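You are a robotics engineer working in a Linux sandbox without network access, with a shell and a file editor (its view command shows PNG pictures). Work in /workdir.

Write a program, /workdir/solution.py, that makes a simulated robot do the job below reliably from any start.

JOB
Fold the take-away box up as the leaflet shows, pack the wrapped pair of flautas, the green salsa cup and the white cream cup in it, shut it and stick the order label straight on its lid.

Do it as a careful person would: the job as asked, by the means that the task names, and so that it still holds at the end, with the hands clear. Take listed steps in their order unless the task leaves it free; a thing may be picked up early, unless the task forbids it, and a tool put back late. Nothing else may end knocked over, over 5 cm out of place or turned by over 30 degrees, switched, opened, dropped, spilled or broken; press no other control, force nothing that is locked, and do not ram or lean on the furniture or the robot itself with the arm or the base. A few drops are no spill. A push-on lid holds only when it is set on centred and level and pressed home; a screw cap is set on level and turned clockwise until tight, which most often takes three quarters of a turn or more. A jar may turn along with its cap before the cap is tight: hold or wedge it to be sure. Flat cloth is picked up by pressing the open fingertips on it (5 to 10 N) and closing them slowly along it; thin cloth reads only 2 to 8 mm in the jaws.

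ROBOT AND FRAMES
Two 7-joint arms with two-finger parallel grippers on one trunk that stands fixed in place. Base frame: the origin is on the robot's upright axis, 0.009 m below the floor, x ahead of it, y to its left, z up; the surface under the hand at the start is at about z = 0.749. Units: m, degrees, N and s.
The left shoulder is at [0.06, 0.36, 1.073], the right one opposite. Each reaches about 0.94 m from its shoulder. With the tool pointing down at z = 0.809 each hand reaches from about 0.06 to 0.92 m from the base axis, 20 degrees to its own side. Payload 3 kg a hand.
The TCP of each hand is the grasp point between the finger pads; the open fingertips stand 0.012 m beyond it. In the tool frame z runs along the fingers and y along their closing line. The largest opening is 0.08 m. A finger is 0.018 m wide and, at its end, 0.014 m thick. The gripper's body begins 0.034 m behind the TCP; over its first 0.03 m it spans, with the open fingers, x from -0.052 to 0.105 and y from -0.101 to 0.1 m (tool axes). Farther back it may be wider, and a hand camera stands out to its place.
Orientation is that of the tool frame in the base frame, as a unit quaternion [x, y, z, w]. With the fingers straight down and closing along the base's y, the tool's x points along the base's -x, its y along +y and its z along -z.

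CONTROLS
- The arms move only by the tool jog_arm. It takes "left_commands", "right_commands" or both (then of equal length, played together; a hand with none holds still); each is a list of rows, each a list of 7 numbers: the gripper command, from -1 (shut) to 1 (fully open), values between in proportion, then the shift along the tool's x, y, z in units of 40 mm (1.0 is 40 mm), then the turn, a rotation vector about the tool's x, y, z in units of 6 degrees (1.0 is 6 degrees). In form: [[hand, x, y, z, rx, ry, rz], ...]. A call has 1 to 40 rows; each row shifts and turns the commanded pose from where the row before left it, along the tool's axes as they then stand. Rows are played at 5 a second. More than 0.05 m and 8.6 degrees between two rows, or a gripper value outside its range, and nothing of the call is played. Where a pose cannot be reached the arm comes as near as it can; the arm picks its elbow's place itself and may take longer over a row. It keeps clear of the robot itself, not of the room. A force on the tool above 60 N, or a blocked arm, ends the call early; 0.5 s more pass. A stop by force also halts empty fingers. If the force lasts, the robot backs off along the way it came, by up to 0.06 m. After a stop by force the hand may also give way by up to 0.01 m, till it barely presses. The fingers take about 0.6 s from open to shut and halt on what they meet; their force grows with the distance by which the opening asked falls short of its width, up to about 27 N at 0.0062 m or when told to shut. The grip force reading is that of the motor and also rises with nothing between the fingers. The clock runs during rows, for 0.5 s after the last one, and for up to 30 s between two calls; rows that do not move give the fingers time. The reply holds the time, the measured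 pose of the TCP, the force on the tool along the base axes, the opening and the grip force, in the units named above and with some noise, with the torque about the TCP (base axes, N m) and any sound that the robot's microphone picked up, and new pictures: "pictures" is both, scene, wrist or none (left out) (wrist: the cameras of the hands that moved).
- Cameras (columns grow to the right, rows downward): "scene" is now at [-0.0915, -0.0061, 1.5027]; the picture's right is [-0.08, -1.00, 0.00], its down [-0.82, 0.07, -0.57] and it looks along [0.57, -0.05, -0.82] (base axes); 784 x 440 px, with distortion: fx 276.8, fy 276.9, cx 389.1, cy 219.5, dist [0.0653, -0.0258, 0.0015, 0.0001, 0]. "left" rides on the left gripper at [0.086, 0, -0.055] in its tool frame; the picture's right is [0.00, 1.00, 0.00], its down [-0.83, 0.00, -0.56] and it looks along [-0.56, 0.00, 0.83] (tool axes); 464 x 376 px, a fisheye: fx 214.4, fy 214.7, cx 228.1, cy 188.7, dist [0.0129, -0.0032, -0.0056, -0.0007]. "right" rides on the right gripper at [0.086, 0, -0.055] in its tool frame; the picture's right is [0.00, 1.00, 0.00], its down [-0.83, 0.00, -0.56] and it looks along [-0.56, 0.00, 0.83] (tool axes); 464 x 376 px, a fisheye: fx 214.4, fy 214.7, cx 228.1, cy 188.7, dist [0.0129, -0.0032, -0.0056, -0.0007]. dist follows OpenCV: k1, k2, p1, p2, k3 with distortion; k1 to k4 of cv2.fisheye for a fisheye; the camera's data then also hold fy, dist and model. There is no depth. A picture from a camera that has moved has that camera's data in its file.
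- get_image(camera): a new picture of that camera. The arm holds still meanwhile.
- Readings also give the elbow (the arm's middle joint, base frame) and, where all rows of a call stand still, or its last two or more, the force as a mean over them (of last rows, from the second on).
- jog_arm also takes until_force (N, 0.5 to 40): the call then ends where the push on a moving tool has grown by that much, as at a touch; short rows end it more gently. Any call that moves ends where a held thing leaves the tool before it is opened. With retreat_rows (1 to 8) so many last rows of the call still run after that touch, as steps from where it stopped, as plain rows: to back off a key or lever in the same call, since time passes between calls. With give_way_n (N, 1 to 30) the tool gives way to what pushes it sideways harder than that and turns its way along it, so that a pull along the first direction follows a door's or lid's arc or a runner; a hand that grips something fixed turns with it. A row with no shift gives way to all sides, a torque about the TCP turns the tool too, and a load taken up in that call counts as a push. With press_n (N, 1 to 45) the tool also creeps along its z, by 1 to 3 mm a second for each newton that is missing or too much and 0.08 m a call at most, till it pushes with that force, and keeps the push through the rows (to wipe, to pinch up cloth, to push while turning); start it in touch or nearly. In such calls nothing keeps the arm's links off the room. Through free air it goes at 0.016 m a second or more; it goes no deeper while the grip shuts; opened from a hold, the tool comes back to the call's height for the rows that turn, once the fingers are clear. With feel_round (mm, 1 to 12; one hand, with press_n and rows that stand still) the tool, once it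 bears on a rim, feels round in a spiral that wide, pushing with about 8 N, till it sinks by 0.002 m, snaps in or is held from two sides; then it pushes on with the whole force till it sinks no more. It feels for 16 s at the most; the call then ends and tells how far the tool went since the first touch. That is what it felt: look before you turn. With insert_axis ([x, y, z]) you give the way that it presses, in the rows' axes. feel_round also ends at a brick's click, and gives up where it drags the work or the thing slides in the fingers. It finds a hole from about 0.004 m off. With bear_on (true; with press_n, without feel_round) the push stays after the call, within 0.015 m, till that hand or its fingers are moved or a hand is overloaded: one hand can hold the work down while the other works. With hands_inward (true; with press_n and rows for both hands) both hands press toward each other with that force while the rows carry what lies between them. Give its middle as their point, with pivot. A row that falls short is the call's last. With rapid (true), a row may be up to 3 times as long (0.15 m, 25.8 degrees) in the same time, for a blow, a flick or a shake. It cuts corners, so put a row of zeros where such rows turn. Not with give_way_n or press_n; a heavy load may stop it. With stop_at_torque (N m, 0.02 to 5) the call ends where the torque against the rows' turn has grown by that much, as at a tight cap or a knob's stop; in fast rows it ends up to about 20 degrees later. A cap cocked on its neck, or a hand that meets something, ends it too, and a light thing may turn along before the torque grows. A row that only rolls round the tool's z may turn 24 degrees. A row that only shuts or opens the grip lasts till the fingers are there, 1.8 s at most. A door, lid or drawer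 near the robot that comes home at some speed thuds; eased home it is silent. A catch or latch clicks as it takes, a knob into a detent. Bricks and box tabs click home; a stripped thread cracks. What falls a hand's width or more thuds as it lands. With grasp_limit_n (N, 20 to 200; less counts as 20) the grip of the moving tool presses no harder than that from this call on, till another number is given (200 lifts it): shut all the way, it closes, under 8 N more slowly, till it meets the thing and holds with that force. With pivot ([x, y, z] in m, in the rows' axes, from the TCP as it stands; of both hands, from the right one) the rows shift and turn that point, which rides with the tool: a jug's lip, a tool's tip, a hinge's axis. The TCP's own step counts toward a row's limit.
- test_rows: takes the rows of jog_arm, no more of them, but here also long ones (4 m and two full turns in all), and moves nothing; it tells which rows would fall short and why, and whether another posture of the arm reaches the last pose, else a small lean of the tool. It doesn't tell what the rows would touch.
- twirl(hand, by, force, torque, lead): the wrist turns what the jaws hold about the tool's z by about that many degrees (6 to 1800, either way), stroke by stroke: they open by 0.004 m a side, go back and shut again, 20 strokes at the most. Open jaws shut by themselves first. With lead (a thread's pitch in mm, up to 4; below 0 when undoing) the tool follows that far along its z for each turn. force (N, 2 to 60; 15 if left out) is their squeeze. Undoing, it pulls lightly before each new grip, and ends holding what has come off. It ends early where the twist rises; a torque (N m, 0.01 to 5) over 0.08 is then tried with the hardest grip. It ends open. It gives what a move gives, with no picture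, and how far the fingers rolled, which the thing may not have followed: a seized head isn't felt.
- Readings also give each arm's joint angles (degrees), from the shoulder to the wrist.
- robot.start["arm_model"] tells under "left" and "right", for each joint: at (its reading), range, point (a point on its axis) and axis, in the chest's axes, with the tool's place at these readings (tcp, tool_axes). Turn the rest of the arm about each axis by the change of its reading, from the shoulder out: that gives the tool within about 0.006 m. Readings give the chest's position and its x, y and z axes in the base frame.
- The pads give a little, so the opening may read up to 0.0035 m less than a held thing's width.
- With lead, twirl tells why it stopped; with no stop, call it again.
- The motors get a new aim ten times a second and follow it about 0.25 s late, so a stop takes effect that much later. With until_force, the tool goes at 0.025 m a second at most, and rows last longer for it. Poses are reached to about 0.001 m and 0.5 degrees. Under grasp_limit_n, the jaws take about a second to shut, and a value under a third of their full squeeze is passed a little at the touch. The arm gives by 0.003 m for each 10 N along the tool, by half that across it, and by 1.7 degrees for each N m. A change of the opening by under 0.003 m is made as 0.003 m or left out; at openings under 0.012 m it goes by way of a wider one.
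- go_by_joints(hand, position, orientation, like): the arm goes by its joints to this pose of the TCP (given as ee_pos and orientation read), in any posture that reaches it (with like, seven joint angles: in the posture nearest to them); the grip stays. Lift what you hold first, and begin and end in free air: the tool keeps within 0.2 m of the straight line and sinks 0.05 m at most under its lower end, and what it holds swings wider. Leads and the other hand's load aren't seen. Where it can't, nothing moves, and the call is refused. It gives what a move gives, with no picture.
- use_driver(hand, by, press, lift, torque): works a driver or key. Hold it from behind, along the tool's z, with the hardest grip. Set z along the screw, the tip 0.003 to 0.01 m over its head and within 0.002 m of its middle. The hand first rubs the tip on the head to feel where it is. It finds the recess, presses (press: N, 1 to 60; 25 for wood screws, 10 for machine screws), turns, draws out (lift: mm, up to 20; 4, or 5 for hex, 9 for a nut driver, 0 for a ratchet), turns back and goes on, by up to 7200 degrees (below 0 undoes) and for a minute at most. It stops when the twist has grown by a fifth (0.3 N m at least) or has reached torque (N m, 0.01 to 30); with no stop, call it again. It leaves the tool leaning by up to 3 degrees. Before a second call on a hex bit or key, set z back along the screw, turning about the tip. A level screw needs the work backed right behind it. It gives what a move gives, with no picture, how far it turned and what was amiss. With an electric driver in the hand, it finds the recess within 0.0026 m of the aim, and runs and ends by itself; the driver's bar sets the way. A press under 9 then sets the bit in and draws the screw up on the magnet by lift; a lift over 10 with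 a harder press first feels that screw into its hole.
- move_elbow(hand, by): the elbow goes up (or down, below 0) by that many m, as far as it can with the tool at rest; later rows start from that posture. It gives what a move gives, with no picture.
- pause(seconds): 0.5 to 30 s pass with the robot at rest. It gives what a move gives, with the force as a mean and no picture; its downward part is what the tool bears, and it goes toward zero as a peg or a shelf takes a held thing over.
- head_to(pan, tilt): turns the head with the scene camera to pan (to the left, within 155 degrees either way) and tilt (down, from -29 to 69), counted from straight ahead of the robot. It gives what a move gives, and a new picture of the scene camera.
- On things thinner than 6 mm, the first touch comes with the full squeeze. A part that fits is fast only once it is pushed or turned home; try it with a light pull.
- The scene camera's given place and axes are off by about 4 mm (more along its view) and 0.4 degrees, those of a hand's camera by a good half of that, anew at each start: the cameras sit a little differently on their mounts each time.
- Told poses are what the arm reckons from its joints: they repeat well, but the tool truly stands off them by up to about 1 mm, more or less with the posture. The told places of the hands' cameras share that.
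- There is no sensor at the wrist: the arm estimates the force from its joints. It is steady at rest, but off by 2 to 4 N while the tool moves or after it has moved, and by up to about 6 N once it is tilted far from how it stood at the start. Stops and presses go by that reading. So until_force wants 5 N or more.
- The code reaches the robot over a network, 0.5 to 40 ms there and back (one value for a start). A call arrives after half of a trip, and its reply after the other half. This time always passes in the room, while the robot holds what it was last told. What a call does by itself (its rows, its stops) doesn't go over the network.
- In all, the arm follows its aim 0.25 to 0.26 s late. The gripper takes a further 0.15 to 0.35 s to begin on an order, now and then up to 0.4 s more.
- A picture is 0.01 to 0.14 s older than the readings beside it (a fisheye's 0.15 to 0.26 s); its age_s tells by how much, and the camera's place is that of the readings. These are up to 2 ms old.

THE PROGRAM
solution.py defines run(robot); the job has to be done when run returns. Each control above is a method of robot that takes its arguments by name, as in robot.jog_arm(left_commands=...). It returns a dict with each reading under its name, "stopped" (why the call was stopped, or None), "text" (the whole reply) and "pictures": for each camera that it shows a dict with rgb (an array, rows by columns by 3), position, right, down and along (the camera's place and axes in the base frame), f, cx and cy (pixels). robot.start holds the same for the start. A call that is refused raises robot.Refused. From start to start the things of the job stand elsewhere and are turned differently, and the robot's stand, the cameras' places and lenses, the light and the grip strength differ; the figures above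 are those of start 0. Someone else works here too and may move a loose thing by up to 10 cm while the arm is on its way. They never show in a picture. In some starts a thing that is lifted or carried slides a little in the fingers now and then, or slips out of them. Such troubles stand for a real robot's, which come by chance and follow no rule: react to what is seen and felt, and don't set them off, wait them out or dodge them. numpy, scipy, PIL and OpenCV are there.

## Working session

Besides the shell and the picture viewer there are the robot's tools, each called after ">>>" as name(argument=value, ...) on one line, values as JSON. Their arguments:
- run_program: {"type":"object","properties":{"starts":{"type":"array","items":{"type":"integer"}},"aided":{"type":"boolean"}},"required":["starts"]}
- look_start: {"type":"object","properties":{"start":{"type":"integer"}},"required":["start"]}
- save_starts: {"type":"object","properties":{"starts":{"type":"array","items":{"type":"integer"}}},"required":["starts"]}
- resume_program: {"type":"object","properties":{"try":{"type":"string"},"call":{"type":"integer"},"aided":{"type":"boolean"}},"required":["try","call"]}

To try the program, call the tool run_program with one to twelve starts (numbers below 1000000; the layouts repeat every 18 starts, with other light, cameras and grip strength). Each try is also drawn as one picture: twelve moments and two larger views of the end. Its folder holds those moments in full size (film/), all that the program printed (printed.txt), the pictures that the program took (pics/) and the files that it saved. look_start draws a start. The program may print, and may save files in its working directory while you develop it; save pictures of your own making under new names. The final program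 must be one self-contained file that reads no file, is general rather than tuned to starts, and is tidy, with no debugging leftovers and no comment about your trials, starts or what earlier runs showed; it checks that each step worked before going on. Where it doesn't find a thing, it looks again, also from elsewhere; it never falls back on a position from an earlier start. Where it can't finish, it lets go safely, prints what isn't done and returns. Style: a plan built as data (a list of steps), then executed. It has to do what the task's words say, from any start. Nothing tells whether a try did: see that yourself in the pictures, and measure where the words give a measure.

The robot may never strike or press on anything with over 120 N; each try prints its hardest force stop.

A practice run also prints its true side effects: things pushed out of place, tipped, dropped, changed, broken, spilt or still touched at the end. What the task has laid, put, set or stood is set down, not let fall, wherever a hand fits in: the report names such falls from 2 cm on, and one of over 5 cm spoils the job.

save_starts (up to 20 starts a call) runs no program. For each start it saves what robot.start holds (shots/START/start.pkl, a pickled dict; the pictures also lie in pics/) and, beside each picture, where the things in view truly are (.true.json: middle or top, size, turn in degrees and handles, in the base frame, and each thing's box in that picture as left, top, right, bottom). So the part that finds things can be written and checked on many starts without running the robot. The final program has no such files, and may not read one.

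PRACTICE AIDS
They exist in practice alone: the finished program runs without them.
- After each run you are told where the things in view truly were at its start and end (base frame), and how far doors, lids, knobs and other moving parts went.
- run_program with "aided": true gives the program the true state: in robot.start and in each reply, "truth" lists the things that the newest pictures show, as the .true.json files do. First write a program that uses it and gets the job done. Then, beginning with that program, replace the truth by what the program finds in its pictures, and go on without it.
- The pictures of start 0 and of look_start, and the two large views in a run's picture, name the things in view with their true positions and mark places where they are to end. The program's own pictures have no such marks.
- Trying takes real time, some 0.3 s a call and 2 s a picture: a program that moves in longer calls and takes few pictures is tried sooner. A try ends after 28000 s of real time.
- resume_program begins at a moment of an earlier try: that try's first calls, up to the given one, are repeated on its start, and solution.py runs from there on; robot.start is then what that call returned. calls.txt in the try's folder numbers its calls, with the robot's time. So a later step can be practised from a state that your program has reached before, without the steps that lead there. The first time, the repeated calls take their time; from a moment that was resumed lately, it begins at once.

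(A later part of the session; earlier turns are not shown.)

View /workdir/tmp/s66_a.png

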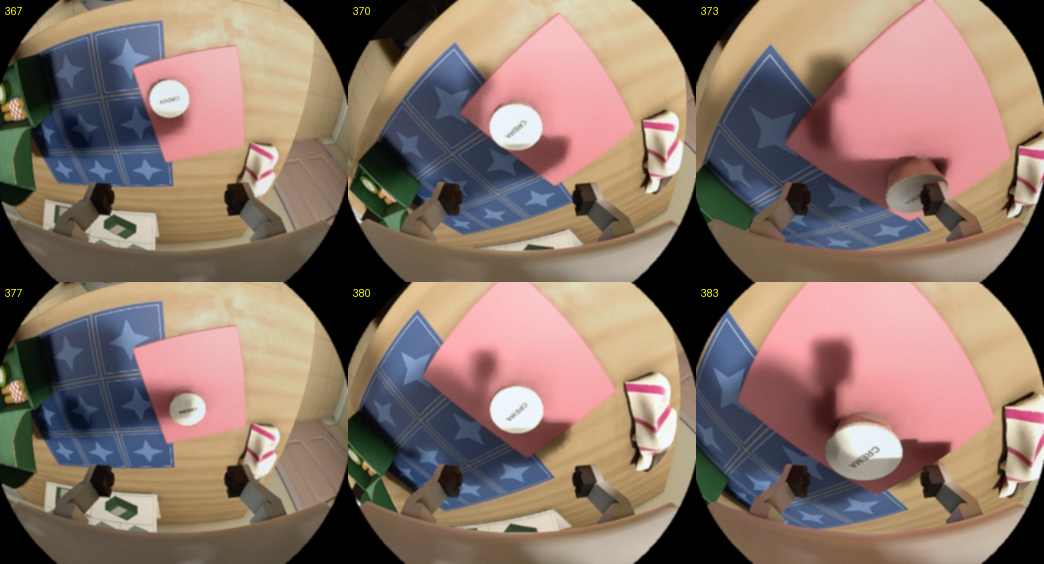

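>>> run_program(starts=[78,79,80,81,82,83,84,85,86,87,88,92])

```text
start 78: the program ran to its end; ended at 689 s after 462 calls; force stops 1, the hardest at 60 N; side effects: none; picture: runs/144_start78/film.png
truly, at the start (base frame, m): take-away box middle [0.438, -0.119, 0.732], turned -45.0 degrees; wrapped pair of flautas middle [0.424, 0.421, 0.753], turned -25.0 degrees; take-away box inside top [0.44, -0.116, 0.734], turned -45.0 degrees; green salsa cup middle [0.352, 0.355, 0.752], turned -25.0 degrees; white cream cup middle [0.421, 0.323, 0.752], turned -25.0 degrees; order label middle [0.381, -0.426, 0.806], turned -105.0 degrees; take-away box right back ear middle [0.589, -0.139, 0.732], turned to 0.0 degrees (shut 90.0, open 0.0); take-away box right lid wing middle [0.646, -0.064, 0.732], turned to 0.0 degrees (shut 90.0, open 0.0); take-away box right wall top middle [0.555, -0.235, 0.732], turned to 0.0 degrees (shut 90.0, open 0.0); take-away box right outer wall middle [0.53, -0.21, 0.732], turned to 0.0 degrees (shut 90.0, open 0.0); take-away box right inner wall middle [0.579, -0.259, 0.732], turned to 0.0 degrees (shut 90.0, open 0.0); box leaflet middle [0.855, -0.06, 0.864], turned -82.0 degrees; take-away box back wall middle [0.503, -0.052, 0.732], turned to -0.0 degrees (shut 90.0, open 0.0); take-away box lid middle [0.567, 0.013, 0.732], turned to 0.0 degrees (shut 90.0, open 0.0); take-away box left lid wing middle [0.489, 0.091, 0.732], turned to 0.0 degrees (shut 90.0, open 0.0); take-away box tuck flap middle [0.629, 0.075, 0.732], turned to -0.0 degrees (shut 90.0, open 0.0)
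truly, at the end (base frame, m): order label middle [0.438, 0.035, 0.795], turned -90.0 degrees; take-away box lid middle [0.437, 0.071, 0.793], turned to 91.5 degrees (shut 90.0, open 0.0); take-away box right wall top middle [0.437, -0.024, 0.795], turned to 91.5 degrees (shut 90.0, open 0.0); take-away box right lid wing middle [0.437, -0.017, 0.77], turned to 88.1 degrees (shut 90.0, open 0.0); take-away box back wall middle [0.497, 0.071, 0.764], turned to 90.7 degrees (shut 90.0, open 0.0); take-away box right inner wall middle [0.437, -0.021, 0.764], turned to 88.8 degrees (shut 90.0, open 0.0); take-away box right outer wall middle [0.437, -0.028, 0.764], turned to 89.6 degrees (shut 90.0, open 0.0); take-away box tuck flap middle [0.378, 0.07, 0.763], turned to 88.1 degrees (shut 90.0, open 0.0); take-away box front wall middle [0.374, 0.07, 0.764], turned to 89.3 degrees (shut 90.0, open 0.0); take-away box left wall top middle [0.436, 0.166, 0.796], turned to 90.4 degrees (shut 90.0, open 0.0); take-away box left lid wing middle [0.437, 0.158, 0.77], turned to 89.0 degrees (shut 90.0, open 0.0); take-away box left inner wall middle [0.436, 0.162, 0.764], turned to 89.0 degrees (shut 90.0, open 0.0); take-away box left outer wall middle [0.436, 0.169, 0.764], turned to 89.6 degrees (shut 90.0, open 0.0); label feeder middle [0.407, -0.433, 0.768], turned -104.0 degrees; pink prep board middle [0.402, 0.373, 0.735], turned -25.0 degrees; box leaflet middle [0.855, -0.06, 0.864], turned -82.0 degrees
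truly, parts that move: take-away box right back ear turns from 90 (shut) to 0 (open) degrees: 0 at the start, 0 to 130.4 on the way, 89.6 at the end; take-away box right lid wing turns from 90 (shut) to 0 (open) degrees: 0 at the start, -1.4 to 144.7 on the way, 88.1 at the end; take-away box right wall top turns from 90 (shut) to 0 (open) degrees: 0 at the start, -0.1 to 99 on the way, 91.5 at the end; take-away box right outer wall turns from 90 (shut) to 0 (open) degrees: 0 at the start, 0 to 91.1 on the way, 89.6 at the end; take-away box right inner wall turns from 90 (shut) to 0 (open) degrees: 0 at the start, -0.1 to 110.6 on the way, 88.8 at the end; take-away box back wall turns from 90 (shut) to 0 (open) degrees: -0 at the start, -0 to 134.4 on the way, 90.7 at the end; take-away box lid turns from 90 (shut) to 0 (open) degrees: 0 at the start, -99.4 to 91.5 on the way, 91.5 at the end; take-away box left lid wing turns from 90 (shut) to 0 (open) degrees: 0 at the start, -3.5 to 142.8 on the way, 89 at the end
Trying to press the label: stopped in row 5 (left hand): the force on the tool passed its limit at 60 N (the readings are from after the stop); the commanded pose is now the measured one
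Not done: press the label, check the lid

start 79: the program ran to its end; ended at 742 s after 500 calls; force stops 0; side effects: none; picture: runs/144_start79/film.png
truly, at the start (base frame, m): take-away box middle [0.571, -0.103, 0.742], turned -148.0 degrees; wrapped pair of flautas middle [0.519, 0.273, 0.761], turned 2.0 degrees; take-away box inside top [0.573, -0.106, 0.743], turned -148.0 degrees; green salsa cup middle [0.48, 0.174, 0.761], turned 2.0 degrees; white cream cup middle [0.565, 0.177, 0.761], turned 2.0 degrees; order label middle [0.439, -0.562, 0.815], turned -115.0 degrees; pink prep board middle [0.521, 0.217, 0.744], turned 2.0 degrees; take-away box right lid wing middle [0.574, -0.318, 0.742], turned to 0.0 degrees (shut 90.0, open 0.0); take-away box lid middle [0.668, -0.26, 0.742], turned to 0.0 degrees (shut 90.0, open 0.0); take-away box right back ear middle [0.515, -0.245, 0.742], turned to 0.0 degrees (shut 90.0, open 0.0); take-away box tuck flap middle [0.714, -0.335, 0.742], turned to -0.0 degrees (shut 90.0, open 0.0); take-away box left front ear middle [0.627, 0.04, 0.742], turned to -0.0 degrees (shut 90.0, open 0.0); take-away box back wall middle [0.62, -0.182, 0.742], turned to -0.0 degrees (shut 90.0, open 0.0); take-away box front wall middle [0.522, -0.024, 0.742], turned to 0.0 degrees (shut 90.0, open 0.0); label feeder middle [0.462, -0.573, 0.778], turned -115.0 degrees; take-away box right outer wall middle [0.46, -0.171, 0.742], turned to 0.0 degrees (shut 90.0, open 0.0)
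truly, at the end (base frame, m): order label middle [0.479, -0.054, 0.804], turned -91.0 degrees; take-away box right wall top middle [0.476, -0.116, 0.805], turned to 87.9 degrees (shut 90.0, open 0.0); take-away box lid middle [0.477, -0.021, 0.802], turned to 91.5 degrees (shut 90.0, open 0.0); take-away box left wall top middle [0.477, 0.075, 0.805], turned to 88.1 degrees (shut 90.0, open 0.0); take-away box back wall middle [0.537, -0.021, 0.773], turned to 90.7 degrees (shut 90.0, open 0.0); take-away box right outer wall middle [0.476, -0.119, 0.773], turned to 89.6 degrees (shut 90.0, open 0.0); take-away box right lid wing middle [0.477, -0.108, 0.779], turned to 89.1 degrees (shut 90.0, open 0.0); take-away box right inner wall middle [0.476, -0.112, 0.774], turned to 91.4 degrees (shut 90.0, open 0.0); take-away box left inner wall middle [0.477, 0.071, 0.774], turned to 91.3 degrees (shut 90.0, open 0.0); take-away box left outer wall middle [0.477, 0.078, 0.773], turned to 89.6 degrees (shut 90.0, open 0.0); take-away box tuck flap middle [0.418, -0.02, 0.772], turned to 88.1 degrees (shut 90.0, open 0.0); take-away box front wall middle [0.414, -0.02, 0.773], turned to 89.4 degrees (shut 90.0, open 0.0); pink prep board middle [0.521, 0.216, 0.744], turned 2.0 degrees; label feeder middle [0.463, -0.573, 0.778], turned -116.0 degrees; striped tortilla cloth middle [0.804, 0.313, 0.758], its own corners [[0.905, 0.265, 0.744], [0.863, 0.35, 0.747], [0.753, 0.291, 0.748], [0.841, 0.305, 0.763]], 19% lying open
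truly, parts that move: take-away box right lid wing turns from 90 (shut) to 0 (open) degrees: 0 at the start, 0 to 143.3 on the way, 89.1 at the end; take-away box lid turns from 90 (shut) to 0 (open) degrees: 0 at the start, -100 to 91.5 on the way, 91.5 at the end; take-away box right back ear turns from 90 (shut) to 0 (open) degrees: 0 at the start, 0 to 134.1 on the way, 89.5 at the end; take-away box tuck flap turns from 90 (shut) to 0 (open) degrees: -0 at the start, -0 to 124.5 on the way, 88.1 at the end; take-away box left front ear turns from 90 (shut) to 0 (open) degrees: -0 at the start, -0 to 138.5 on the way, 89.5 at the end; take-away box back wall turns from 90 (shut) to 0 (open) degrees: -0 at the start, -0 to 135.6 on the way, 90.7 at the end; take-away box front wall turns from 90 (shut) to 0 (open) degrees: 0 at the start, -14.5 to 90.7 on the way, 89.4 at the end; take-away box right outer wall turns from 90 (shut) to 0 (open) degrees: 0 at the start, 0 to 90.6 on the way, 89.6 at the end
The box is folded, packed, shut and labelled.

start 80: the program ran to its end; ended at 719 s after 496 calls; force stops 0; side effects: none; picture: runs/144_start80/film.png
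truly, at the start (base frame, m): take-away box middle [0.448, -0.156, 0.75], turned -39.0 degrees; wrapped pair of flautas middle [0.579, 0.287, 0.77], turned -91.0 degrees; take-away box inside top [0.45, -0.153, 0.752], turned -39.0 degrees; green salsa cup middle [0.479, 0.327, 0.769], turned -91.0 degrees; white cream cup middle [0.479, 0.25, 0.769], turned -91.0 degrees; order label middle [0.404, -0.467, 0.824], turned -87.0 degrees; take-away box right inner wall middle [0.604, -0.281, 0.75], turned to 0.0 degrees (shut 90.0, open 0.0); take-away box right wall top middle [0.577, -0.259, 0.75], turned to 0.0 degrees (shut 90.0, open 0.0); take-away box right outer wall middle [0.55, -0.238, 0.75], turned to 0.0 degrees (shut 90.0, open 0.0); take-away box right front ear middle [0.486, -0.304, 0.75], turned to -0.0 degrees (shut 90.0, open 0.0); take-away box right back ear middle [0.601, -0.161, 0.75], turned to 0.0 degrees (shut 90.0, open 0.0); label feeder middle [0.43, -0.466, 0.786], turned -87.0 degrees; take-away box front wall middle [0.39, -0.229, 0.75], turned to 0.0 degrees (shut 90.0, open 0.0); pink prep board middle [0.521, 0.288, 0.753], turned -91.0 degrees; take-away box back wall middle [0.506, -0.084, 0.75], turned to -0.0 degrees (shut 90.0, open 0.0); take-away box right lid wing middle [0.65, -0.08, 0.75], turned to 0.0 degrees (shut 90.0, open 0.0)
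truly, at the end (base frame, m): order label middle [0.451, -0.011, 0.813], turned -90.0 degrees; take-away box right wall top middle [0.45, -0.07, 0.813], turned to 93.6 degrees (shut 90.0, open 0.0); take-away box lid middle [0.449, 0.025, 0.811], turned to 91.5 degrees (shut 90.0, open 0.0); take-away box left wall top middle [0.447, 0.12, 0.814], turned to 88.8 degrees (shut 90.0, open 0.0); take-away box back wall middle [0.509, 0.026, 0.782], turned to 90.7 degrees (shut 90.0, open 0.0); take-away box right outer wall middle [0.45, -0.073, 0.782], turned to 89.6 degrees (shut 90.0, open 0.0); take-away box right lid wing middle [0.451, -0.062, 0.788], turned to 89.0 degrees (shut 90.0, open 0.0); take-away box right inner wall middle [0.45, -0.066, 0.782], turned to 85.8 degrees (shut 90.0, open 0.0); take-away box left inner wall middle [0.447, 0.117, 0.783], turned to 90.6 degrees (shut 90.0, open 0.0); take-away box left outer wall middle [0.447, 0.124, 0.782], turned to 89.6 degrees (shut 90.0, open 0.0); take-away box tuck flap middle [0.39, 0.024, 0.781], turned to 88.1 degrees (shut 90.0, open 0.0); take-away box front wall middle [0.387, 0.024, 0.782], turned to 89.4 degrees (shut 90.0, open 0.0); pink prep board middle [0.521, 0.288, 0.753], turned -91.0 degrees; label feeder middle [0.43, -0.466, 0.786], turned -87.0 degrees; box leaflet middle [0.877, -0.166, 0.882], turned -100.0 degrees
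truly, parts that move: take-away box right inner wall turns from 90 (shut) to 0 (open) degrees: 0 at the start, 0 to 110.6 on the way, 85.8 at the end; take-away box right wall top turns from 90 (shut) to 0 (open) degrees: 0 at the start, 0 to 99.4 on the way, 93.6 at the end; take-away box right outer wall turns from 90 (shut) to 0 (open) degrees: 0 at the start, -0.1 to 90.9 on the way, 89.6 at the end; take-away box right front ear turns from 90 (shut) to 0 (open) degrees: -0 at the start, -0 to 141.8 on the way, 89.5 at the end; take-away box right back ear turns from 90 (shut) to 0 (open) degrees: 0 at the start, 0 to 133.4 on the way, 89.6 at the end; take-away box front wall turns from 90 (shut) to 0 (open) degrees: 0 at the start, -13.5 to 89.6 on the way, 89.4 at the end; take-away box back wall turns from 90 (shut) to 0 (open) degrees: -0 at the start, -0 to 134.7 on the way, 90.7 at the end; take-away box right lid wing turns from 90 (shut) to 0 (open) degrees: 0 at the start, 0 to 146.3 on the way, 89 at the end
The box is folded, packed, shut and labelled.

start 81: the program ran to its end; ended at 719 s after 497 calls; force stops 0; side effects: none; picture: runs/144_start81/film.png
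truly, at the start (base frame, m): take-away box middle [0.531, 0.013, 0.749], turned -56.0 degrees; wrapped pair of flautas middle [0.447, 0.337, 0.768], turned 107.0 degrees; take-away box inside top [0.534, 0.015, 0.75], turned -56.0 degrees; green salsa cup middle [0.552, 0.327, 0.767], turned 107.0 degrees; white cream cup middle [0.53, 0.402, 0.767], turned 107.0 degrees; order label middle [0.5, -0.428, 0.822], turned -59.0 degrees; take-away box right front ear middle [0.522, -0.139, 0.749], turned to -0.0 degrees (shut 90.0, open 0.0); take-away box right outer wall middle [0.603, -0.095, 0.749], turned to 0.0 degrees (shut 90.0, open 0.0); take-away box right wall top middle [0.622, -0.124, 0.749], turned to 0.0 degrees (shut 90.0, open 0.0); take-away box right inner wall middle [0.641, -0.153, 0.749], turned to 0.0 degrees (shut 90.0, open 0.0); take-away box front wall middle [0.454, -0.038, 0.749], turned to 0.0 degrees (shut 90.0, open 0.0); take-away box right back ear middle [0.675, -0.038, 0.749], turned to 0.0 degrees (shut 90.0, open 0.0); pink prep board middle [0.501, 0.353, 0.751], turned 107.0 degrees; take-away box back wall middle [0.609, 0.065, 0.749], turned to -0.0 degrees (shut 90.0, open 0.0); take-away box left front ear middle [0.387, 0.065, 0.749], turned to -0.0 degrees (shut 90.0, open 0.0); take-away box right lid wing middle [0.746, 0.024, 0.749], turned to 0.0 degrees (shut 90.0, open 0.0)
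truly, at the end (base frame, m): order label middle [0.45, 0.006, 0.811], turned -89.0 degrees; take-away box right wall top middle [0.45, -0.055, 0.812], turned to 92.3 degrees (shut 90.0, open 0.0); take-away box lid middle [0.448, 0.041, 0.809], turned to 91.5 degrees (shut 90.0, open 0.0); take-away box left wall top middle [0.445, 0.136, 0.812], turned to 91.3 degrees (shut 90.0, open 0.0); take-away box back wall middle [0.509, 0.042, 0.78], turned to 90.7 degrees (shut 90.0, open 0.0); take-away box right outer wall middle [0.45, -0.058, 0.781], turned to 89.6 degrees (shut 90.0, open 0.0); take-away box right lid wing middle [0.451, -0.047, 0.786], turned to 88.7 degrees (shut 90.0, open 0.0); take-away box right inner wall middle [0.45, -0.051, 0.781], turned to 87.3 degrees (shut 90.0, open 0.0); take-away box left inner wall middle [0.445, 0.132, 0.781], turned to 88.0 degrees (shut 90.0, open 0.0); take-away box left outer wall middle [0.445, 0.139, 0.781], turned to 89.6 degrees (shut 90.0, open 0.0); take-away box tuck flap middle [0.389, 0.039, 0.779], turned to 88.1 degrees (shut 90.0, open 0.0); take-away box front wall middle [0.386, 0.039, 0.78], turned to 89.4 degrees (shut 90.0, open 0.0); label feeder middle [0.523, -0.415, 0.785], turned -59.0 degrees; pink prep board middle [0.501, 0.353, 0.751], turned 107.0 degrees; box leaflet middle [0.896, -0.093, 0.88], turned -101.0 degrees
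truly, parts that move: take-away box right front ear turns from 90 (shut) to 0 (open) degrees: -0 at the start, -0 to 140.4 on the way, 89.5 at the end; take-away box right outer wall turns from 90 (shut) to 0 (open) degrees: 0 at the start, 0 to 90.9 on the way, 89.6 at the end; take-away box right wall top turns from 90 (shut) to 0 (open) degrees: 0 at the start, 0 to 98.8 on the way, 92.3 at the end; take-away box right inner wall turns from 90 (shut) to 0 (open) degrees: 0 at the start, 0 to 110.9 on the way, 87.3 at the end; take-away box front wall turns from 90 (shut) to 0 (open) degrees: 0 at the start, -14.2 to 89.7 on the way, 89.4 at the end; take-away box right back ear turns from 90 (shut) to 0 (open) degrees: 0 at the start, 0 to 133.9 on the way, 89.6 at the end; take-away box back wall turns from 90 (shut) to 0 (open) degrees: -0 at the start, -0 to 135.4 on the way, 90.7 at the end; take-away box left front ear turns from 90 (shut) to 0 (open) degrees: -0 at the start, -0 to 138.1 on the way, 89.5 at the end
The box is folded, packed, shut and labelled.

start 82: the program ran to its end; ended at 716 s after 496 calls; force stops 0; side effects: none; picture: runs/144_start82/film.png
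truly, at the start (base frame, m): take-away box middle [0.503, -0.11, 0.74], turned -121.0 degrees; wrapped pair of flautas middle [0.575, 0.247, 0.759], turned -94.0 degrees; take-away box inside top [0.506, -0.112, 0.742], turned -121.0 degrees; green salsa cup middle [0.479, 0.291, 0.758], turned -94.0 degrees; white cream cup middle [0.474, 0.216, 0.758], turned -94.0 degrees; order label middle [0.492, -0.474, 0.814], turned -126.0 degrees; pink prep board middle [0.518, 0.251, 0.743], turned -94.0 degrees; take-away box right lid wing middle [0.604, -0.3, 0.74], turned to 0.0 degrees (shut 90.0, open 0.0); take-away box left front ear middle [0.489, 0.043, 0.74], turned to -0.0 degrees (shut 90.0, open 0.0); take-away box right back ear middle [0.518, -0.262, 0.74], turned to 0.0 degrees (shut 90.0, open 0.0); take-away box lid middle [0.661, -0.206, 0.74], turned to -0.0 degrees (shut 90.0, open 0.0); take-away box left inner wall middle [0.607, 0.06, 0.74], turned to 0.0 degrees (shut 90.0, open 0.0); take-away box tuck flap middle [0.735, -0.251, 0.74], turned to -0.0 degrees (shut 90.0, open 0.0); take-away box back wall middle [0.583, -0.158, 0.74], turned to -0.0 degrees (shut 90.0, open 0.0); label feeder middle [0.514, -0.489, 0.776], turned -126.0 degrees; take-away box left wall top middle [0.589, 0.031, 0.74], turned to 0.0 degrees (shut 90.0, open 0.0)
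truly, at the end (base frame, m): order label middle [0.449, -0.056, 0.802], turned -91.0 degrees; take-away box right wall top middle [0.45, -0.115, 0.803], turned to 91.0 degrees (shut 90.0, open 0.0); take-away box lid middle [0.451, -0.019, 0.801], turned to 91.5 degrees (shut 90.0, open 0.0); take-away box left wall top middle [0.45, 0.076, 0.803], turned to 90.0 degrees (shut 90.0, open 0.0); take-away box back wall middle [0.511, -0.019, 0.772], turned to 90.7 degrees (shut 90.0, open 0.0); take-away box right outer wall middle [0.45, -0.118, 0.772], turned to 89.6 degrees (shut 90.0, open 0.0); take-away box right lid wing middle [0.451, -0.107, 0.777], turned to 88.7 degrees (shut 90.0, open 0.0); take-away box right inner wall middle [0.45, -0.111, 0.772], turned to 88.7 degrees (shut 90.0, open 0.0); take-away box left inner wall middle [0.45, 0.072, 0.772], turned to 89.4 degrees (shut 90.0, open 0.0); take-away box left outer wall middle [0.45, 0.079, 0.772], turned to 89.6 degrees (shut 90.0, open 0.0); take-away box tuck flap middle [0.391, -0.02, 0.77], turned to 88.1 degrees (shut 90.0, open 0.0); take-away box front wall middle [0.388, -0.02, 0.771], turned to 89.4 degrees (shut 90.0, open 0.0); label feeder middle [0.513, -0.489, 0.776], turned -126.0 degrees; pink prep board middle [0.518, 0.251, 0.743], turned -94.0 degrees
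truly, parts that move: take-away box right lid wing turns from 90 (shut) to 0 (open) degrees: 0 at the start, 0 to 146.8 on the way, 88.7 at the end; take-away box left front ear turns from 90 (shut) to 0 (open) degrees: -0 at the start, -0 to 143 on the way, 89.5 at the end; take-away box right back ear turns from 90 (shut) to 0 (open) degrees: 0 at the start, 0 to 129.1 on the way, 89.5 at the end; take-away box lid turns from 90 (shut) to 0 (open) degrees: -0 at the start, -99 to 91.5 on the way, 91.5 at the end; take-away box left inner wall turns from 90 (shut) to 0 (open) degrees: 0 at the start, 0 to 108.9 on the way, 89.4 at the end; take-away box tuck flap turns from 90 (shut) to 0 (open) degrees: -0 at the start, -0 to 123.9 on the way, 88.1 at the end; take-away box back wall turns from 90 (shut) to 0 (open) degrees: -0 at the start, -0 to 134.7 on the way, 90.7 at the end; take-away box left wall top turns from 90 (shut) to 0 (open) degrees: 0 at the start, 0 to 98.8 on the way, 90 at the end
The box is folded, packed, shut and labelled.

start 83: the program ran to its end; ended at 743 s after 521 calls; force stops 0; side effects: none; picture: runs/144_start83/film.png
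truly, at the start (base frame, m): take-away box middle [0.479, 0.01, 0.746], turned -138.0 degrees; wrapped pair of flautas middle [0.495, 0.356, 0.766], turned -100.0 degrees; take-away box inside top [0.482, 0.007, 0.748], turned -138.0 degrees; green salsa cup middle [0.403, 0.411, 0.766], turned -100.0 degrees; white cream cup middle [0.39, 0.335, 0.766], turned -100.0 degrees; order label middle [0.518, -0.478, 0.82], turned -58.0 degrees; pink prep board middle [0.438, 0.366, 0.749], turned -100.0 degrees; take-away box left front ear middle [0.509, 0.16, 0.746], turned to -0.0 degrees (shut 90.0, open 0.0); take-away box front wall middle [0.417, 0.079, 0.746], turned to 0.0 degrees (shut 90.0, open 0.0); take-away box lid middle [0.603, -0.127, 0.746], turned to 0.0 degrees (shut 90.0, open 0.0); take-away box left wall top middle [0.602, 0.12, 0.746], turned to 0.0 degrees (shut 90.0, open 0.0); take-away box left outer wall middle [0.576, 0.097, 0.746], turned to 0.0 degrees (shut 90.0, open 0.0); take-away box left inner wall middle [0.628, 0.143, 0.746], turned to 0.0 degrees (shut 90.0, open 0.0); take-away box tuck flap middle [0.661, -0.193, 0.746], turned to -0.0 degrees (shut 90.0, open 0.0); take-away box back wall middle [0.542, -0.059, 0.746], turned to -0.0 degrees (shut 90.0, open 0.0); take-away box left lid wing middle [0.685, -0.054, 0.746], turned to 0.0 degrees (shut 90.0, open 0.0)
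truly, at the end (base frame, m): order label middle [0.45, -0.054, 0.809], turned -90.0 degrees; take-away box right wall top middle [0.45, -0.115, 0.809], turned to 92.1 degrees (shut 90.0, open 0.0); take-away box lid middle [0.45, -0.02, 0.807], turned to 91.5 degrees (shut 90.0, open 0.0); take-away box left wall top middle [0.449, 0.075, 0.809], turned to 90.9 degrees (shut 90.0, open 0.0); take-away box back wall middle [0.51, -0.02, 0.778], turned to 90.7 degrees (shut 90.0, open 0.0); take-away box right outer wall middle [0.45, -0.119, 0.778], turned to 89.6 degrees (shut 90.0, open 0.0); take-away box right lid wing middle [0.45, -0.108, 0.783], turned to 89.0 degrees (shut 90.0, open 0.0); take-away box right inner wall middle [0.45, -0.112, 0.778], turned to 87.3 degrees (shut 90.0, open 0.0); take-away box left inner wall middle [0.449, 0.071, 0.778], turned to 88.5 degrees (shut 90.0, open 0.0); take-away box left outer wall middle [0.449, 0.078, 0.778], turned to 89.6 degrees (shut 90.0, open 0.0); take-away box tuck flap middle [0.391, -0.02, 0.776], turned to 88.1 degrees (shut 90.0, open 0.0); take-away box front wall middle [0.388, -0.02, 0.777], turned to 89.4 degrees (shut 90.0, open 0.0); label feeder middle [0.539, -0.464, 0.782], turned -58.0 degrees; pink prep board middle [0.438, 0.366, 0.749], turned -100.0 degrees
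truly, parts that move: take-away box left front ear turns from 90 (shut) to 0 (open) degrees: -0 at the start, -0 to 140.1 on the way, 89.5 at the end; take-away box front wall turns from 90 (shut) to 0 (open) degrees: 0 at the start, -13.7 to 89.6 on the way, 89.4 at the end; take-away box lid turns from 90 (shut) to 0 (open) degrees: 0 at the start, -99.3 to 91.5 on the way, 91.5 at the end; take-away box left wall top turns from 90 (shut) to 0 (open) degrees: 0 at the start, 0 to 98.9 on the way, 90.9 at the end; take-away box left outer wall turns from 90 (shut) to 0 (open) degrees: 0 at the start, -1.8 to 90.5 on the way, 89.6 at the end; take-away box left inner wall turns from 90 (shut) to 0 (open) degrees: 0 at the start, -0.7 to 112.1 on the way, 88.5 at the end; take-away box tuck flap turns from 90 (shut) to 0 (open) degrees: -0 at the start, -0 to 124.2 on the way, 88.1 at the end; take-away box back wall turns from 90 (shut) to 0 (open) degrees: -0 at the start, -0 to 133.7 on the way, 90.7 at the end
The box is folded, packed, shut and labelled.

start 84: the program ran to its end; ended at 728 s after 498 calls; force stops 0; side effects: none; picture: runs/144_start84/film.png
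truly, at the start (base frame, m): take-away box middle [0.587, -0.03, 0.735], turned -119.0 degrees; wrapped pair of flautas middle [0.617, 0.378, 0.754], turned -74.0 degrees; take-away box inside top [0.591, -0.032, 0.736], turned -119.0 degrees; green salsa cup middle [0.517, 0.39, 0.754], turned -74.0 degrees; white cream cup middle [0.538, 0.314, 0.754], turned -74.0 degrees; order label middle [0.573, -0.389, 0.809], turned -72.0 degrees; take-away box right wall top middle [0.507, -0.175, 0.735], turned to 0.0 degrees (shut 90.0, open 0.0); take-away box right outer wall middle [0.524, -0.144, 0.735], turned to 0.0 degrees (shut 90.0, open 0.0); take-away box right inner wall middle [0.491, -0.205, 0.735], turned to 0.0 degrees (shut 90.0, open 0.0); take-away box right back ear middle [0.608, -0.182, 0.735], turned to 0.0 degrees (shut 90.0, open 0.0); label feeder middle [0.597, -0.381, 0.771], turned -72.0 degrees; take-away box right front ear middle [0.448, -0.093, 0.735], turned to -0.0 degrees (shut 90.0, open 0.0); take-away box right lid wing middle [0.696, -0.217, 0.735], turned to 0.0 degrees (shut 90.0, open 0.0); take-away box back wall middle [0.669, -0.075, 0.735], turned to -0.0 degrees (shut 90.0, open 0.0); pink prep board middle [0.565, 0.363, 0.737], turned -74.0 degrees; take-away box front wall middle [0.506, 0.014, 0.735], turned to 0.0 degrees (shut 90.0, open 0.0)
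truly, at the end (base frame, m): order label middle [0.503, -0.022, 0.797], turned -90.0 degrees; take-away box right wall top middle [0.503, -0.082, 0.798], turned to 90.1 degrees (shut 90.0, open 0.0); take-away box lid middle [0.502, 0.013, 0.796], turned to 91.5 degrees (shut 90.0, open 0.0); take-away box left wall top middle [0.5, 0.108, 0.798], turned to 91.3 degrees (shut 90.0, open 0.0); take-away box back wall middle [0.563, 0.014, 0.767], turned to 90.7 degrees (shut 90.0, open 0.0); take-away box right outer wall middle [0.503, -0.086, 0.767], turned to 89.6 degrees (shut 90.0, open 0.0); take-away box right lid wing middle [0.504, -0.075, 0.772], turned to 88.7 degrees (shut 90.0, open 0.0); take-away box right inner wall middle [0.503, -0.079, 0.767], turned to 89.6 degrees (shut 90.0, open 0.0); take-away box left inner wall middle [0.5, 0.104, 0.767], turned to 88.1 degrees (shut 90.0, open 0.0); take-away box left outer wall middle [0.5, 0.111, 0.767], turned to 89.6 degrees (shut 90.0, open 0.0); take-away box tuck flap middle [0.443, 0.012, 0.765], turned to 88.1 degrees (shut 90.0, open 0.0); take-away box front wall middle [0.44, 0.012, 0.766], turned to 89.4 degrees (shut 90.0, open 0.0); label feeder middle [0.598, -0.381, 0.771], turned -71.0 degrees; pink prep board middle [0.565, 0.364, 0.737], turned -75.0 degrees; box leaflet middle [0.983, 0.065, 0.866], turned -90.0 degrees
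truly, parts that move: take-away box right wall top turns from 90 (shut) to 0 (open) degrees: 0 at the start, 0 to 99.1 on the way, 90.1 at the end; take-away box right outer wall turns from 90 (shut) to 0 (open) degrees: 0 at the start, -0.1 to 90.8 on the way, 89.6 at the end; take-away box right inner wall turns from 90 (shut) to 0 (open) degrees: 0 at the start, 0 to 110.2 on the way, 89.6 at the end; take-away box right back ear turns from 90 (shut) to 0 (open) degrees: 0 at the start, 0 to 132.2 on the way, 89.5 at the end; take-away box right front ear turns from 90 (shut) to 0 (open) degrees: -0 at the start, -0 to 141.3 on the way, 89.5 at the end; take-away box right lid wing turns from 90 (shut) to 0 (open) degrees: 0 at the start, -0.3 to 147.6 on the way, 88.7 at the end; take-away box back wall turns from 90 (shut) to 0 (open) degrees: -0 at the start, -0 to 135 on the way, 90.7 at the end; take-away box front wall turns from 90 (shut) to 0 (open) degrees: 0 at the start, -14.1 to 89.8 on the way, 89.4 at the end
The box is folded, packed, shut and labelled.

start 85: the program ran to its end; ended at 187 s after 112 calls; force stops 0; side effects: none; picture: runs/144_start85/film.png
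truly, at the start (base frame, m): take-away box middle [0.533, 0.114, 0.746], turned -134.0 degrees; wrapped pair of flautas middle [0.499, 0.517, 0.765], turned -22.0 degrees; take-away box inside top [0.536, 0.111, 0.748], turned -134.0 degrees; green salsa cup middle [0.428, 0.448, 0.765], turned -22.0 degrees; white cream cup middle [0.502, 0.417, 0.765], turned -22.0 degrees; order label middle [0.533, -0.37, 0.82], turned -63.0 degrees; take-away box lid middle [0.666, -0.013, 0.746], turned to 0.0 degrees (shut 90.0, open 0.0); pink prep board middle [0.48, 0.468, 0.749], turned -22.0 degrees; take-away box tuck flap middle [0.73, -0.073, 0.746], turned to -0.0 degrees (shut 90.0, open 0.0); take-away box back wall middle [0.6, 0.05, 0.746], turned to -0.0 degrees (shut 90.0, open 0.0); take-away box left lid wing middle [0.743, 0.066, 0.746], turned to 0.0 degrees (shut 90.0, open 0.0); take-away box right lid wing middle [0.591, -0.094, 0.746], turned to 0.0 degrees (shut 90.0, open 0.0); take-away box left front ear middle [0.551, 0.266, 0.746], turned to -0.0 degrees (shut 90.0, open 0.0); take-away box left back ear middle [0.684, 0.14, 0.746], turned to 0.0 degrees (shut 90.0, open 0.0); take-away box right back ear middle [0.515, -0.038, 0.746], turned to 0.0 degrees (shut 90.0, open 0.0); take-away box front wall middle [0.466, 0.178, 0.746], turned to 0.0 degrees (shut 90.0, open 0.0)
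truly, at the end (base frame, m): take-away box middle [0.475, 0.106, 0.746], turned -93.0 degrees; wrapped pair of flautas middle [0.499, 0.517, 0.765], turned -22.0 degrees; take-away box inside top [0.479, 0.106, 0.748], turned -93.0 degrees; green salsa cup middle [0.428, 0.448, 0.765], turned -22.0 degrees; white cream cup middle [0.502, 0.417, 0.765], turned -22.0 degrees; order label middle [0.533, -0.37, 0.82], turned -63.0 degrees; take-away box right inner wall middle [0.469, -0.006, 0.818], turned to 65.4 degrees (shut 90.0, open 0.0); take-away box right wall top middle [0.467, -0.032, 0.799], turned to 32.2 degrees (shut 90.0, open 0.0); take-away box right lid wing middle [0.565, -0.01, 0.865], turned to -1.1 degrees (shut 90.0, open 0.0); take-away box right front ear middle [0.41, 0.007, 0.787], turned to 75.4 degrees (shut 90.0, open 0.0); take-away box right outer wall middle [0.468, -0.012, 0.771], turned to 51.5 degrees (shut 90.0, open 0.0); take-away box right back ear middle [0.514, 0.001, 0.783], turned to 74.7 degrees (shut 90.0, open 0.0); take-away box left front ear middle [0.401, 0.232, 0.77], turned to 0.0 degrees (shut 90.0, open 0.0); take-away box front wall middle [0.394, 0.11, 0.771], turned to 51.9 degrees (shut 90.0, open 0.0); take-away box lid middle [0.571, 0.1, 0.864], turned to -0.4 degrees (shut 90.0, open 0.0); take-away box left lid wing middle [0.577, 0.211, 0.865], turned to 0.2 degrees (shut 90.0, open 0.0)
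truly, parts that move: take-away box lid turns from 90 (shut) to 0 (open) degrees: 0 at the start, -0.4 to 3.1 on the way, -0.4 at the end; take-away box tuck flap turns from 90 (shut) to 0 (open) degrees: -0 at the start, -0 to 1.4 on the way, -0 at the end; take-away box back wall turns from 90 (shut) to 0 (open) degrees: -0 at the start, -0 to 135.8 on the way, 75 at the end; take-away box left lid wing turns from 90 (shut) to 0 (open) degrees: 0 at the start, 0 to 0.2 on the way, 0.2 at the end; take-away box right lid wing turns from 90 (shut) to 0 (open) degrees: 0 at the start, -1.1 to 0.1 on the way, -1.1 at the end; take-away box left front ear turns from 90 (shut) to 0 (open) degrees: -0 at the start, -0 to -0 on the way, 0 at the end; take-away box left back ear turns from 90 (shut) to 0 (open) degrees: 0 at the start, 0 to 0.1 on the way, 0.1 at the end; take-away box right back ear turns from 90 (shut) to 0 (open) degrees: 0 at the start, 0 to 130.9 on the way, 74.7 at the end
Trying to lock the right side: the right tabs did not click in
Not done: lock the right side, change hands, fold the left ears, raise the left side, lock the left side, let go, hold the left wall, make room, fold the right wing, let go, hold the right wall, make room, fold the left wing, make room, fold the tuck flap, let go, pack the flautas, push the flautas to the back, pack the salsa cup, push the salsa cup aside, pack the cream cup, hold the right wall, make room, raise the lid, hold the box down, shut the lid, check the lid, take the label, lay the label, press the label, check the lid

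start 86: the program ran to its end; ended at 745 s after 513 calls; force stops 0; side effects: none; picture: runs/144_start86/film.png
truly, at the start (base frame, m): take-away box middle [0.506, -0.002, 0.741], turned -96.0 degrees; wrapped pair of flautas middle [0.502, 0.328, 0.76], turned -78.0 degrees; take-away box inside top [0.509, -0.002, 0.743], turned -96.0 degrees; green salsa cup middle [0.4, 0.346, 0.76], turned -78.0 degrees; white cream cup middle [0.415, 0.272, 0.76], turned -78.0 degrees; order label middle [0.583, -0.401, 0.815], turned -75.0 degrees; take-away box right front ear middle [0.401, -0.113, 0.741], turned to -0.0 degrees (shut 90.0, open 0.0); take-away box front wall middle [0.413, 0.008, 0.741], turned to 0.0 degrees (shut 90.0, open 0.0); take-away box right outer wall middle [0.491, -0.131, 0.741], turned to 0.0 degrees (shut 90.0, open 0.0); take-away box right wall top middle [0.487, -0.166, 0.741], turned to 0.0 degrees (shut 90.0, open 0.0); pink prep board middle [0.447, 0.317, 0.743], turned -78.0 degrees; take-away box right inner wall middle [0.483, -0.2, 0.741], turned to 0.0 degrees (shut 90.0, open 0.0); take-away box left inner wall middle [0.528, 0.196, 0.741], turned to 0.0 degrees (shut 90.0, open 0.0); take-away box right back ear middle [0.583, -0.134, 0.741], turned to 0.0 degrees (shut 90.0, open 0.0); take-away box left front ear middle [0.428, 0.13, 0.741], turned to -0.0 degrees (shut 90.0, open 0.0); take-away box left wall top middle [0.524, 0.162, 0.741], turned to 0.0 degrees (shut 90.0, open 0.0)
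truly, at the end (base frame, m): order label middle [0.449, -0.057, 0.804], turned -90.0 degrees; take-away box right wall top middle [0.448, -0.116, 0.804], turned to 93.7 degrees (shut 90.0, open 0.0); take-away box lid middle [0.449, -0.021, 0.802], turned to 91.5 degrees (shut 90.0, open 0.0); take-away box left wall top middle [0.448, 0.074, 0.804], turned to 93.5 degrees (shut 90.0, open 0.0); take-away box back wall middle [0.509, -0.021, 0.773], turned to 90.7 degrees (shut 90.0, open 0.0); take-away box right outer wall middle [0.448, -0.12, 0.773], turned to 89.6 degrees (shut 90.0, open 0.0); take-away box right lid wing middle [0.449, -0.109, 0.778], turned to 89.0 degrees (shut 90.0, open 0.0); take-away box right inner wall middle [0.448, -0.113, 0.773], turned to 85.6 degrees (shut 90.0, open 0.0); take-away box left inner wall middle [0.448, 0.07, 0.773], turned to 85.9 degrees (shut 90.0, open 0.0); take-away box left outer wall middle [0.448, 0.077, 0.773], turned to 89.6 degrees (shut 90.0, open 0.0); take-away box tuck flap middle [0.39, -0.021, 0.771], turned to 88.1 degrees (shut 90.0, open 0.0); take-away box front wall middle [0.386, -0.021, 0.772], turned to 89.4 degrees (shut 90.0, open 0.0); label feeder middle [0.609, -0.395, 0.777], turned -75.0 degrees; pink prep board middle [0.447, 0.317, 0.743], turned -78.0 degrees; box leaflet middle [0.905, 0.101, 0.872], turned -89.0 degrees
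truly, parts that move: take-away box right front ear turns from 90 (shut) to 0 (open) degrees: -0 at the start, -0 to 140.4 on the way, 89.5 at the end; take-away box front wall turns from 90 (shut) to 0 (open) degrees: 0 at the start, -12.9 to 90.3 on the way, 89.4 at the end; take-away box right outer wall turns from 90 (shut) to 0 (open) degrees: 0 at the start, 0 to 90.7 on the way, 89.6 at the end; take-away box right wall top turns from 90 (shut) to 0 (open) degrees: 0 at the start, 0 to 99.3 on the way, 93.7 at the end; take-away box right inner wall turns from 90 (shut) to 0 (open) degrees: 0 at the start, 0 to 109.3 on the way, 85.6 at the end; take-away box left inner wall turns from 90 (shut) to 0 (open) degrees: 0 at the start, -5.8 to 107.1 on the way, 85.9 at the end; take-away box right back ear turns from 90 (shut) to 0 (open) degrees: 0 at the start, 0 to 132.4 on the way, 89.6 at the end; take-away box left front ear turns from 90 (shut) to 0 (open) degrees: -0 at the start, -0 to 140.8 on the way, 89.5 at the end
The box is folded, packed, shut and labelled.

start 87: the program ran to its end; ended at 625 s after 427 calls; force stops 3, the hardest at 74 N; side effects: none; picture: runs/144_start87/film.png
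truly, at the start (base frame, m): take-away box middle [0.488, -0.171, 0.737], turned -62.0 degrees; wrapped pair of flautas middle [0.589, 0.214, 0.757], turned 85.0 degrees; take-away box inside top [0.492, -0.169, 0.739], turned -62.0 degrees; green salsa cup middle [0.679, 0.163, 0.756], turned 85.0 degrees; white cream cup middle [0.686, 0.249, 0.756], turned 85.0 degrees; order label middle [0.495, -0.491, 0.811], turned -102.0 degrees; take-away box right wall top middle [0.566, -0.316, 0.737], turned to 0.0 degrees (shut 90.0, open 0.0); take-away box right outer wall middle [0.55, -0.285, 0.737], turned to 0.0 degrees (shut 90.0, open 0.0); take-away box right inner wall middle [0.583, -0.346, 0.737], turned to 0.0 degrees (shut 90.0, open 0.0); take-away box right front ear middle [0.466, -0.322, 0.737], turned to -0.0 degrees (shut 90.0, open 0.0); pink prep board middle [0.643, 0.209, 0.74], turned 85.0 degrees; label feeder middle [0.52, -0.497, 0.773], turned -102.0 degrees; take-away box right back ear middle [0.627, -0.235, 0.737], turned to 0.0 degrees (shut 90.0, open 0.0); take-away box front wall middle [0.407, -0.215, 0.737], turned to 0.0 degrees (shut 90.0, open 0.0); take-away box left lid wing middle [0.599, 0.014, 0.737], turned to 0.0 degrees (shut 90.0, open 0.0); take-away box left back ear middle [0.511, -0.02, 0.737], turned to 0.0 degrees (shut 90.0, open 0.0)
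truly, at the end (base frame, m): take-away box middle [0.444, -0.016, 0.737], turned -87.0 degrees; wrapped pair of flautas middle [0.474, -0.017, 0.752], turned 92.0 degrees; take-away box inside top [0.448, -0.016, 0.739], turned -87.0 degrees; green salsa cup middle [0.422, -0.076, 0.751], turned 148.0 degrees; white cream cup middle [0.419, 0.015, 0.751], turned 120.0 degrees; order label middle [0.495, -0.491, 0.811], turned -102.0 degrees; take-away box tuck flap middle [0.46, -0.016, 0.924], turned to 70.9 degrees (shut 90.0, open 0.0); take-away box right lid wing middle [0.478, -0.109, 0.857], turned to 72.6 degrees (shut 90.0, open 0.0); take-away box lid middle [0.496, -0.014, 0.86], turned to 7.5 degrees (shut 90.0, open 0.0); take-away box right wall top middle [0.449, -0.111, 0.8], turned to 93.8 degrees (shut 90.0, open 0.0); take-away box right outer wall middle [0.449, -0.115, 0.769], turned to 89.6 degrees (shut 90.0, open 0.0); take-away box right inner wall middle [0.449, -0.108, 0.769], turned to 85.5 degrees (shut 90.0, open 0.0); take-away box left lid wing middle [0.469, 0.075, 0.857], turned to 81.5 degrees (shut 90.0, open 0.0); take-away box back wall middle [0.505, -0.014, 0.769], turned to 91.0 degrees (shut 90.0, open 0.0); take-away box front wall middle [0.383, -0.019, 0.769], turned to 89.6 degrees (shut 90.0, open 0.0); take-away box left wall top middle [0.44, 0.079, 0.801], turned to 83.0 degrees (shut 90.0, open 0.0)
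truly, parts that move: take-away box right wall top turns from 90 (shut) to 0 (open) degrees: 0 at the start, 0 to 99.3 on the way, 93.8 at the end; take-away box right outer wall turns from 90 (shut) to 0 (open) degrees: 0 at the start, 0 to 90.8 on the way, 89.6 at the end; take-away box right inner wall turns from 90 (shut) to 0 (open) degrees: 0 at the start, 0 to 111 on the way, 85.5 at the end; take-away box right front ear turns from 90 (shut) to 0 (open) degrees: -0 at the start, -0 to 140.8 on the way, 89.5 at the end; take-away box right back ear turns from 90 (shut) to 0 (open) degrees: 0 at the start, 0 to 131.9 on the way, 89.6 at the end; take-away box front wall turns from 90 (shut) to 0 (open) degrees: 0 at the start, -14 to 90 on the way, 89.6 at the end; take-away box left lid wing turns from 90 (shut) to 0 (open) degrees: 0 at the start, -3.8 to 145.6 on the way, 81.5 at the end; take-away box left back ear turns from 90 (shut) to 0 (open) degrees: 0 at the start, -0.1 to 134.8 on the way, 89.6 at the end
Trying to shut the lid: stopped in row 15 (left hand): the force on the tool passed its limit at 74 N (the readings are from after the stop); the commanded pose is now the measured one
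Trying to shut the lid: stopped in row 10 (left hand): the force on the tool passed its limit at 71 N (the readings are from after the stop); the commanded pose is now the measured one
Trying to shut the lid: stopped in row 10 (left hand): the force on the tool passed its limit at 71 N (the readings are from after the stop); the commanded pose is now the measured one
Not done: shut the lid, check the lid, take the label, lay the label, press the label, check the lid

start 88: the program ran to its end; ended at 635 s after 430 calls; force stops 3, the hardest at 77 N; side effects: none; picture: runs/144_start88/film.png
truly, at the start (base frame, m): take-away box middle [0.429, -0.102, 0.738], turned -96.0 degrees; wrapped pair of flautas middle [0.469, 0.309, 0.757], turned -12.0 degrees; take-away box inside top [0.433, -0.103, 0.739], turned -96.0 degrees; green salsa cup middle [0.41, 0.23, 0.758], turned -12.0 degrees; white cream cup middle [0.49, 0.213, 0.758], turned -12.0 degrees; order label middle [0.426, -0.557, 0.811], turned -72.0 degrees; take-away box right lid wing middle [0.602, -0.232, 0.738], turned to 0.0 degrees (shut 90.0, open 0.0); pink prep board middle [0.458, 0.258, 0.74], turned -12.0 degrees; take-away box right back ear middle [0.507, -0.234, 0.738], turned to 0.0 degrees (shut 90.0, open 0.0); take-away box left inner wall middle [0.451, 0.096, 0.738], turned to 0.0 degrees (shut 90.0, open 0.0); take-away box lid middle [0.613, -0.122, 0.738], turned to -0.0 degrees (shut 90.0, open 0.0); take-away box tuck flap middle [0.7, -0.132, 0.738], turned to -0.0 degrees (shut 90.0, open 0.0); take-away box left wall top middle [0.447, 0.062, 0.738], turned to 0.0 degrees (shut 90.0, open 0.0); take-away box back wall middle [0.522, -0.112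, 0.738], turned to -0.0 degrees (shut 90.0, open 0.0); take-away box right wall top middle [0.412, -0.266, 0.738], turned to 0.0 degrees (shut 90.0, open 0.0); take-away box left outer wall middle [0.443, 0.027, 0.738], turned to 0.0 degrees (shut 90.0, open 0.0)
truly, at the end (base frame, m): take-away box middle [0.439, -0.017, 0.738], turned -92.0 degrees; wrapped pair of flautas middle [0.468, -0.018, 0.752], turned -92.0 degrees; take-away box inside top [0.443, -0.017, 0.739], turned -92.0 degrees; green salsa cup middle [0.412, -0.071, 0.753], turned 14.0 degrees; white cream cup middle [0.414, 0.018, 0.753], turned 16.0 degrees; order label middle [0.426, -0.557, 0.811], turned -72.0 degrees; take-away box tuck flap middle [0.454, -0.018, 0.923], turned to 73.8 degrees (shut 90.0, open 0.0); take-away box right lid wing middle [0.465, -0.112, 0.858], turned to 71.9 degrees (shut 90.0, open 0.0); take-away box lid middle [0.49, -0.019, 0.86], turned to 7.5 degrees (shut 90.0, open 0.0); take-away box right wall top middle [0.436, -0.112, 0.801], turned to 93.5 degrees (shut 90.0, open 0.0); take-away box right outer wall middle [0.436, -0.116, 0.77], turned to 89.6 degrees (shut 90.0, open 0.0); take-away box right inner wall middle [0.436, -0.108, 0.769], turned to 85.9 degrees (shut 90.0, open 0.0); take-away box left lid wing middle [0.47, 0.073, 0.858], turned to 81.1 degrees (shut 90.0, open 0.0); take-away box back wall middle [0.5, -0.019, 0.769], turned to 91.1 degrees (shut 90.0, open 0.0); take-away box front wall middle [0.377, -0.015, 0.769], turned to 89.6 degrees (shut 90.0, open 0.0); take-away box left wall top middle [0.442, 0.078, 0.801], turned to 90.0 degrees (shut 90.0, open 0.0)
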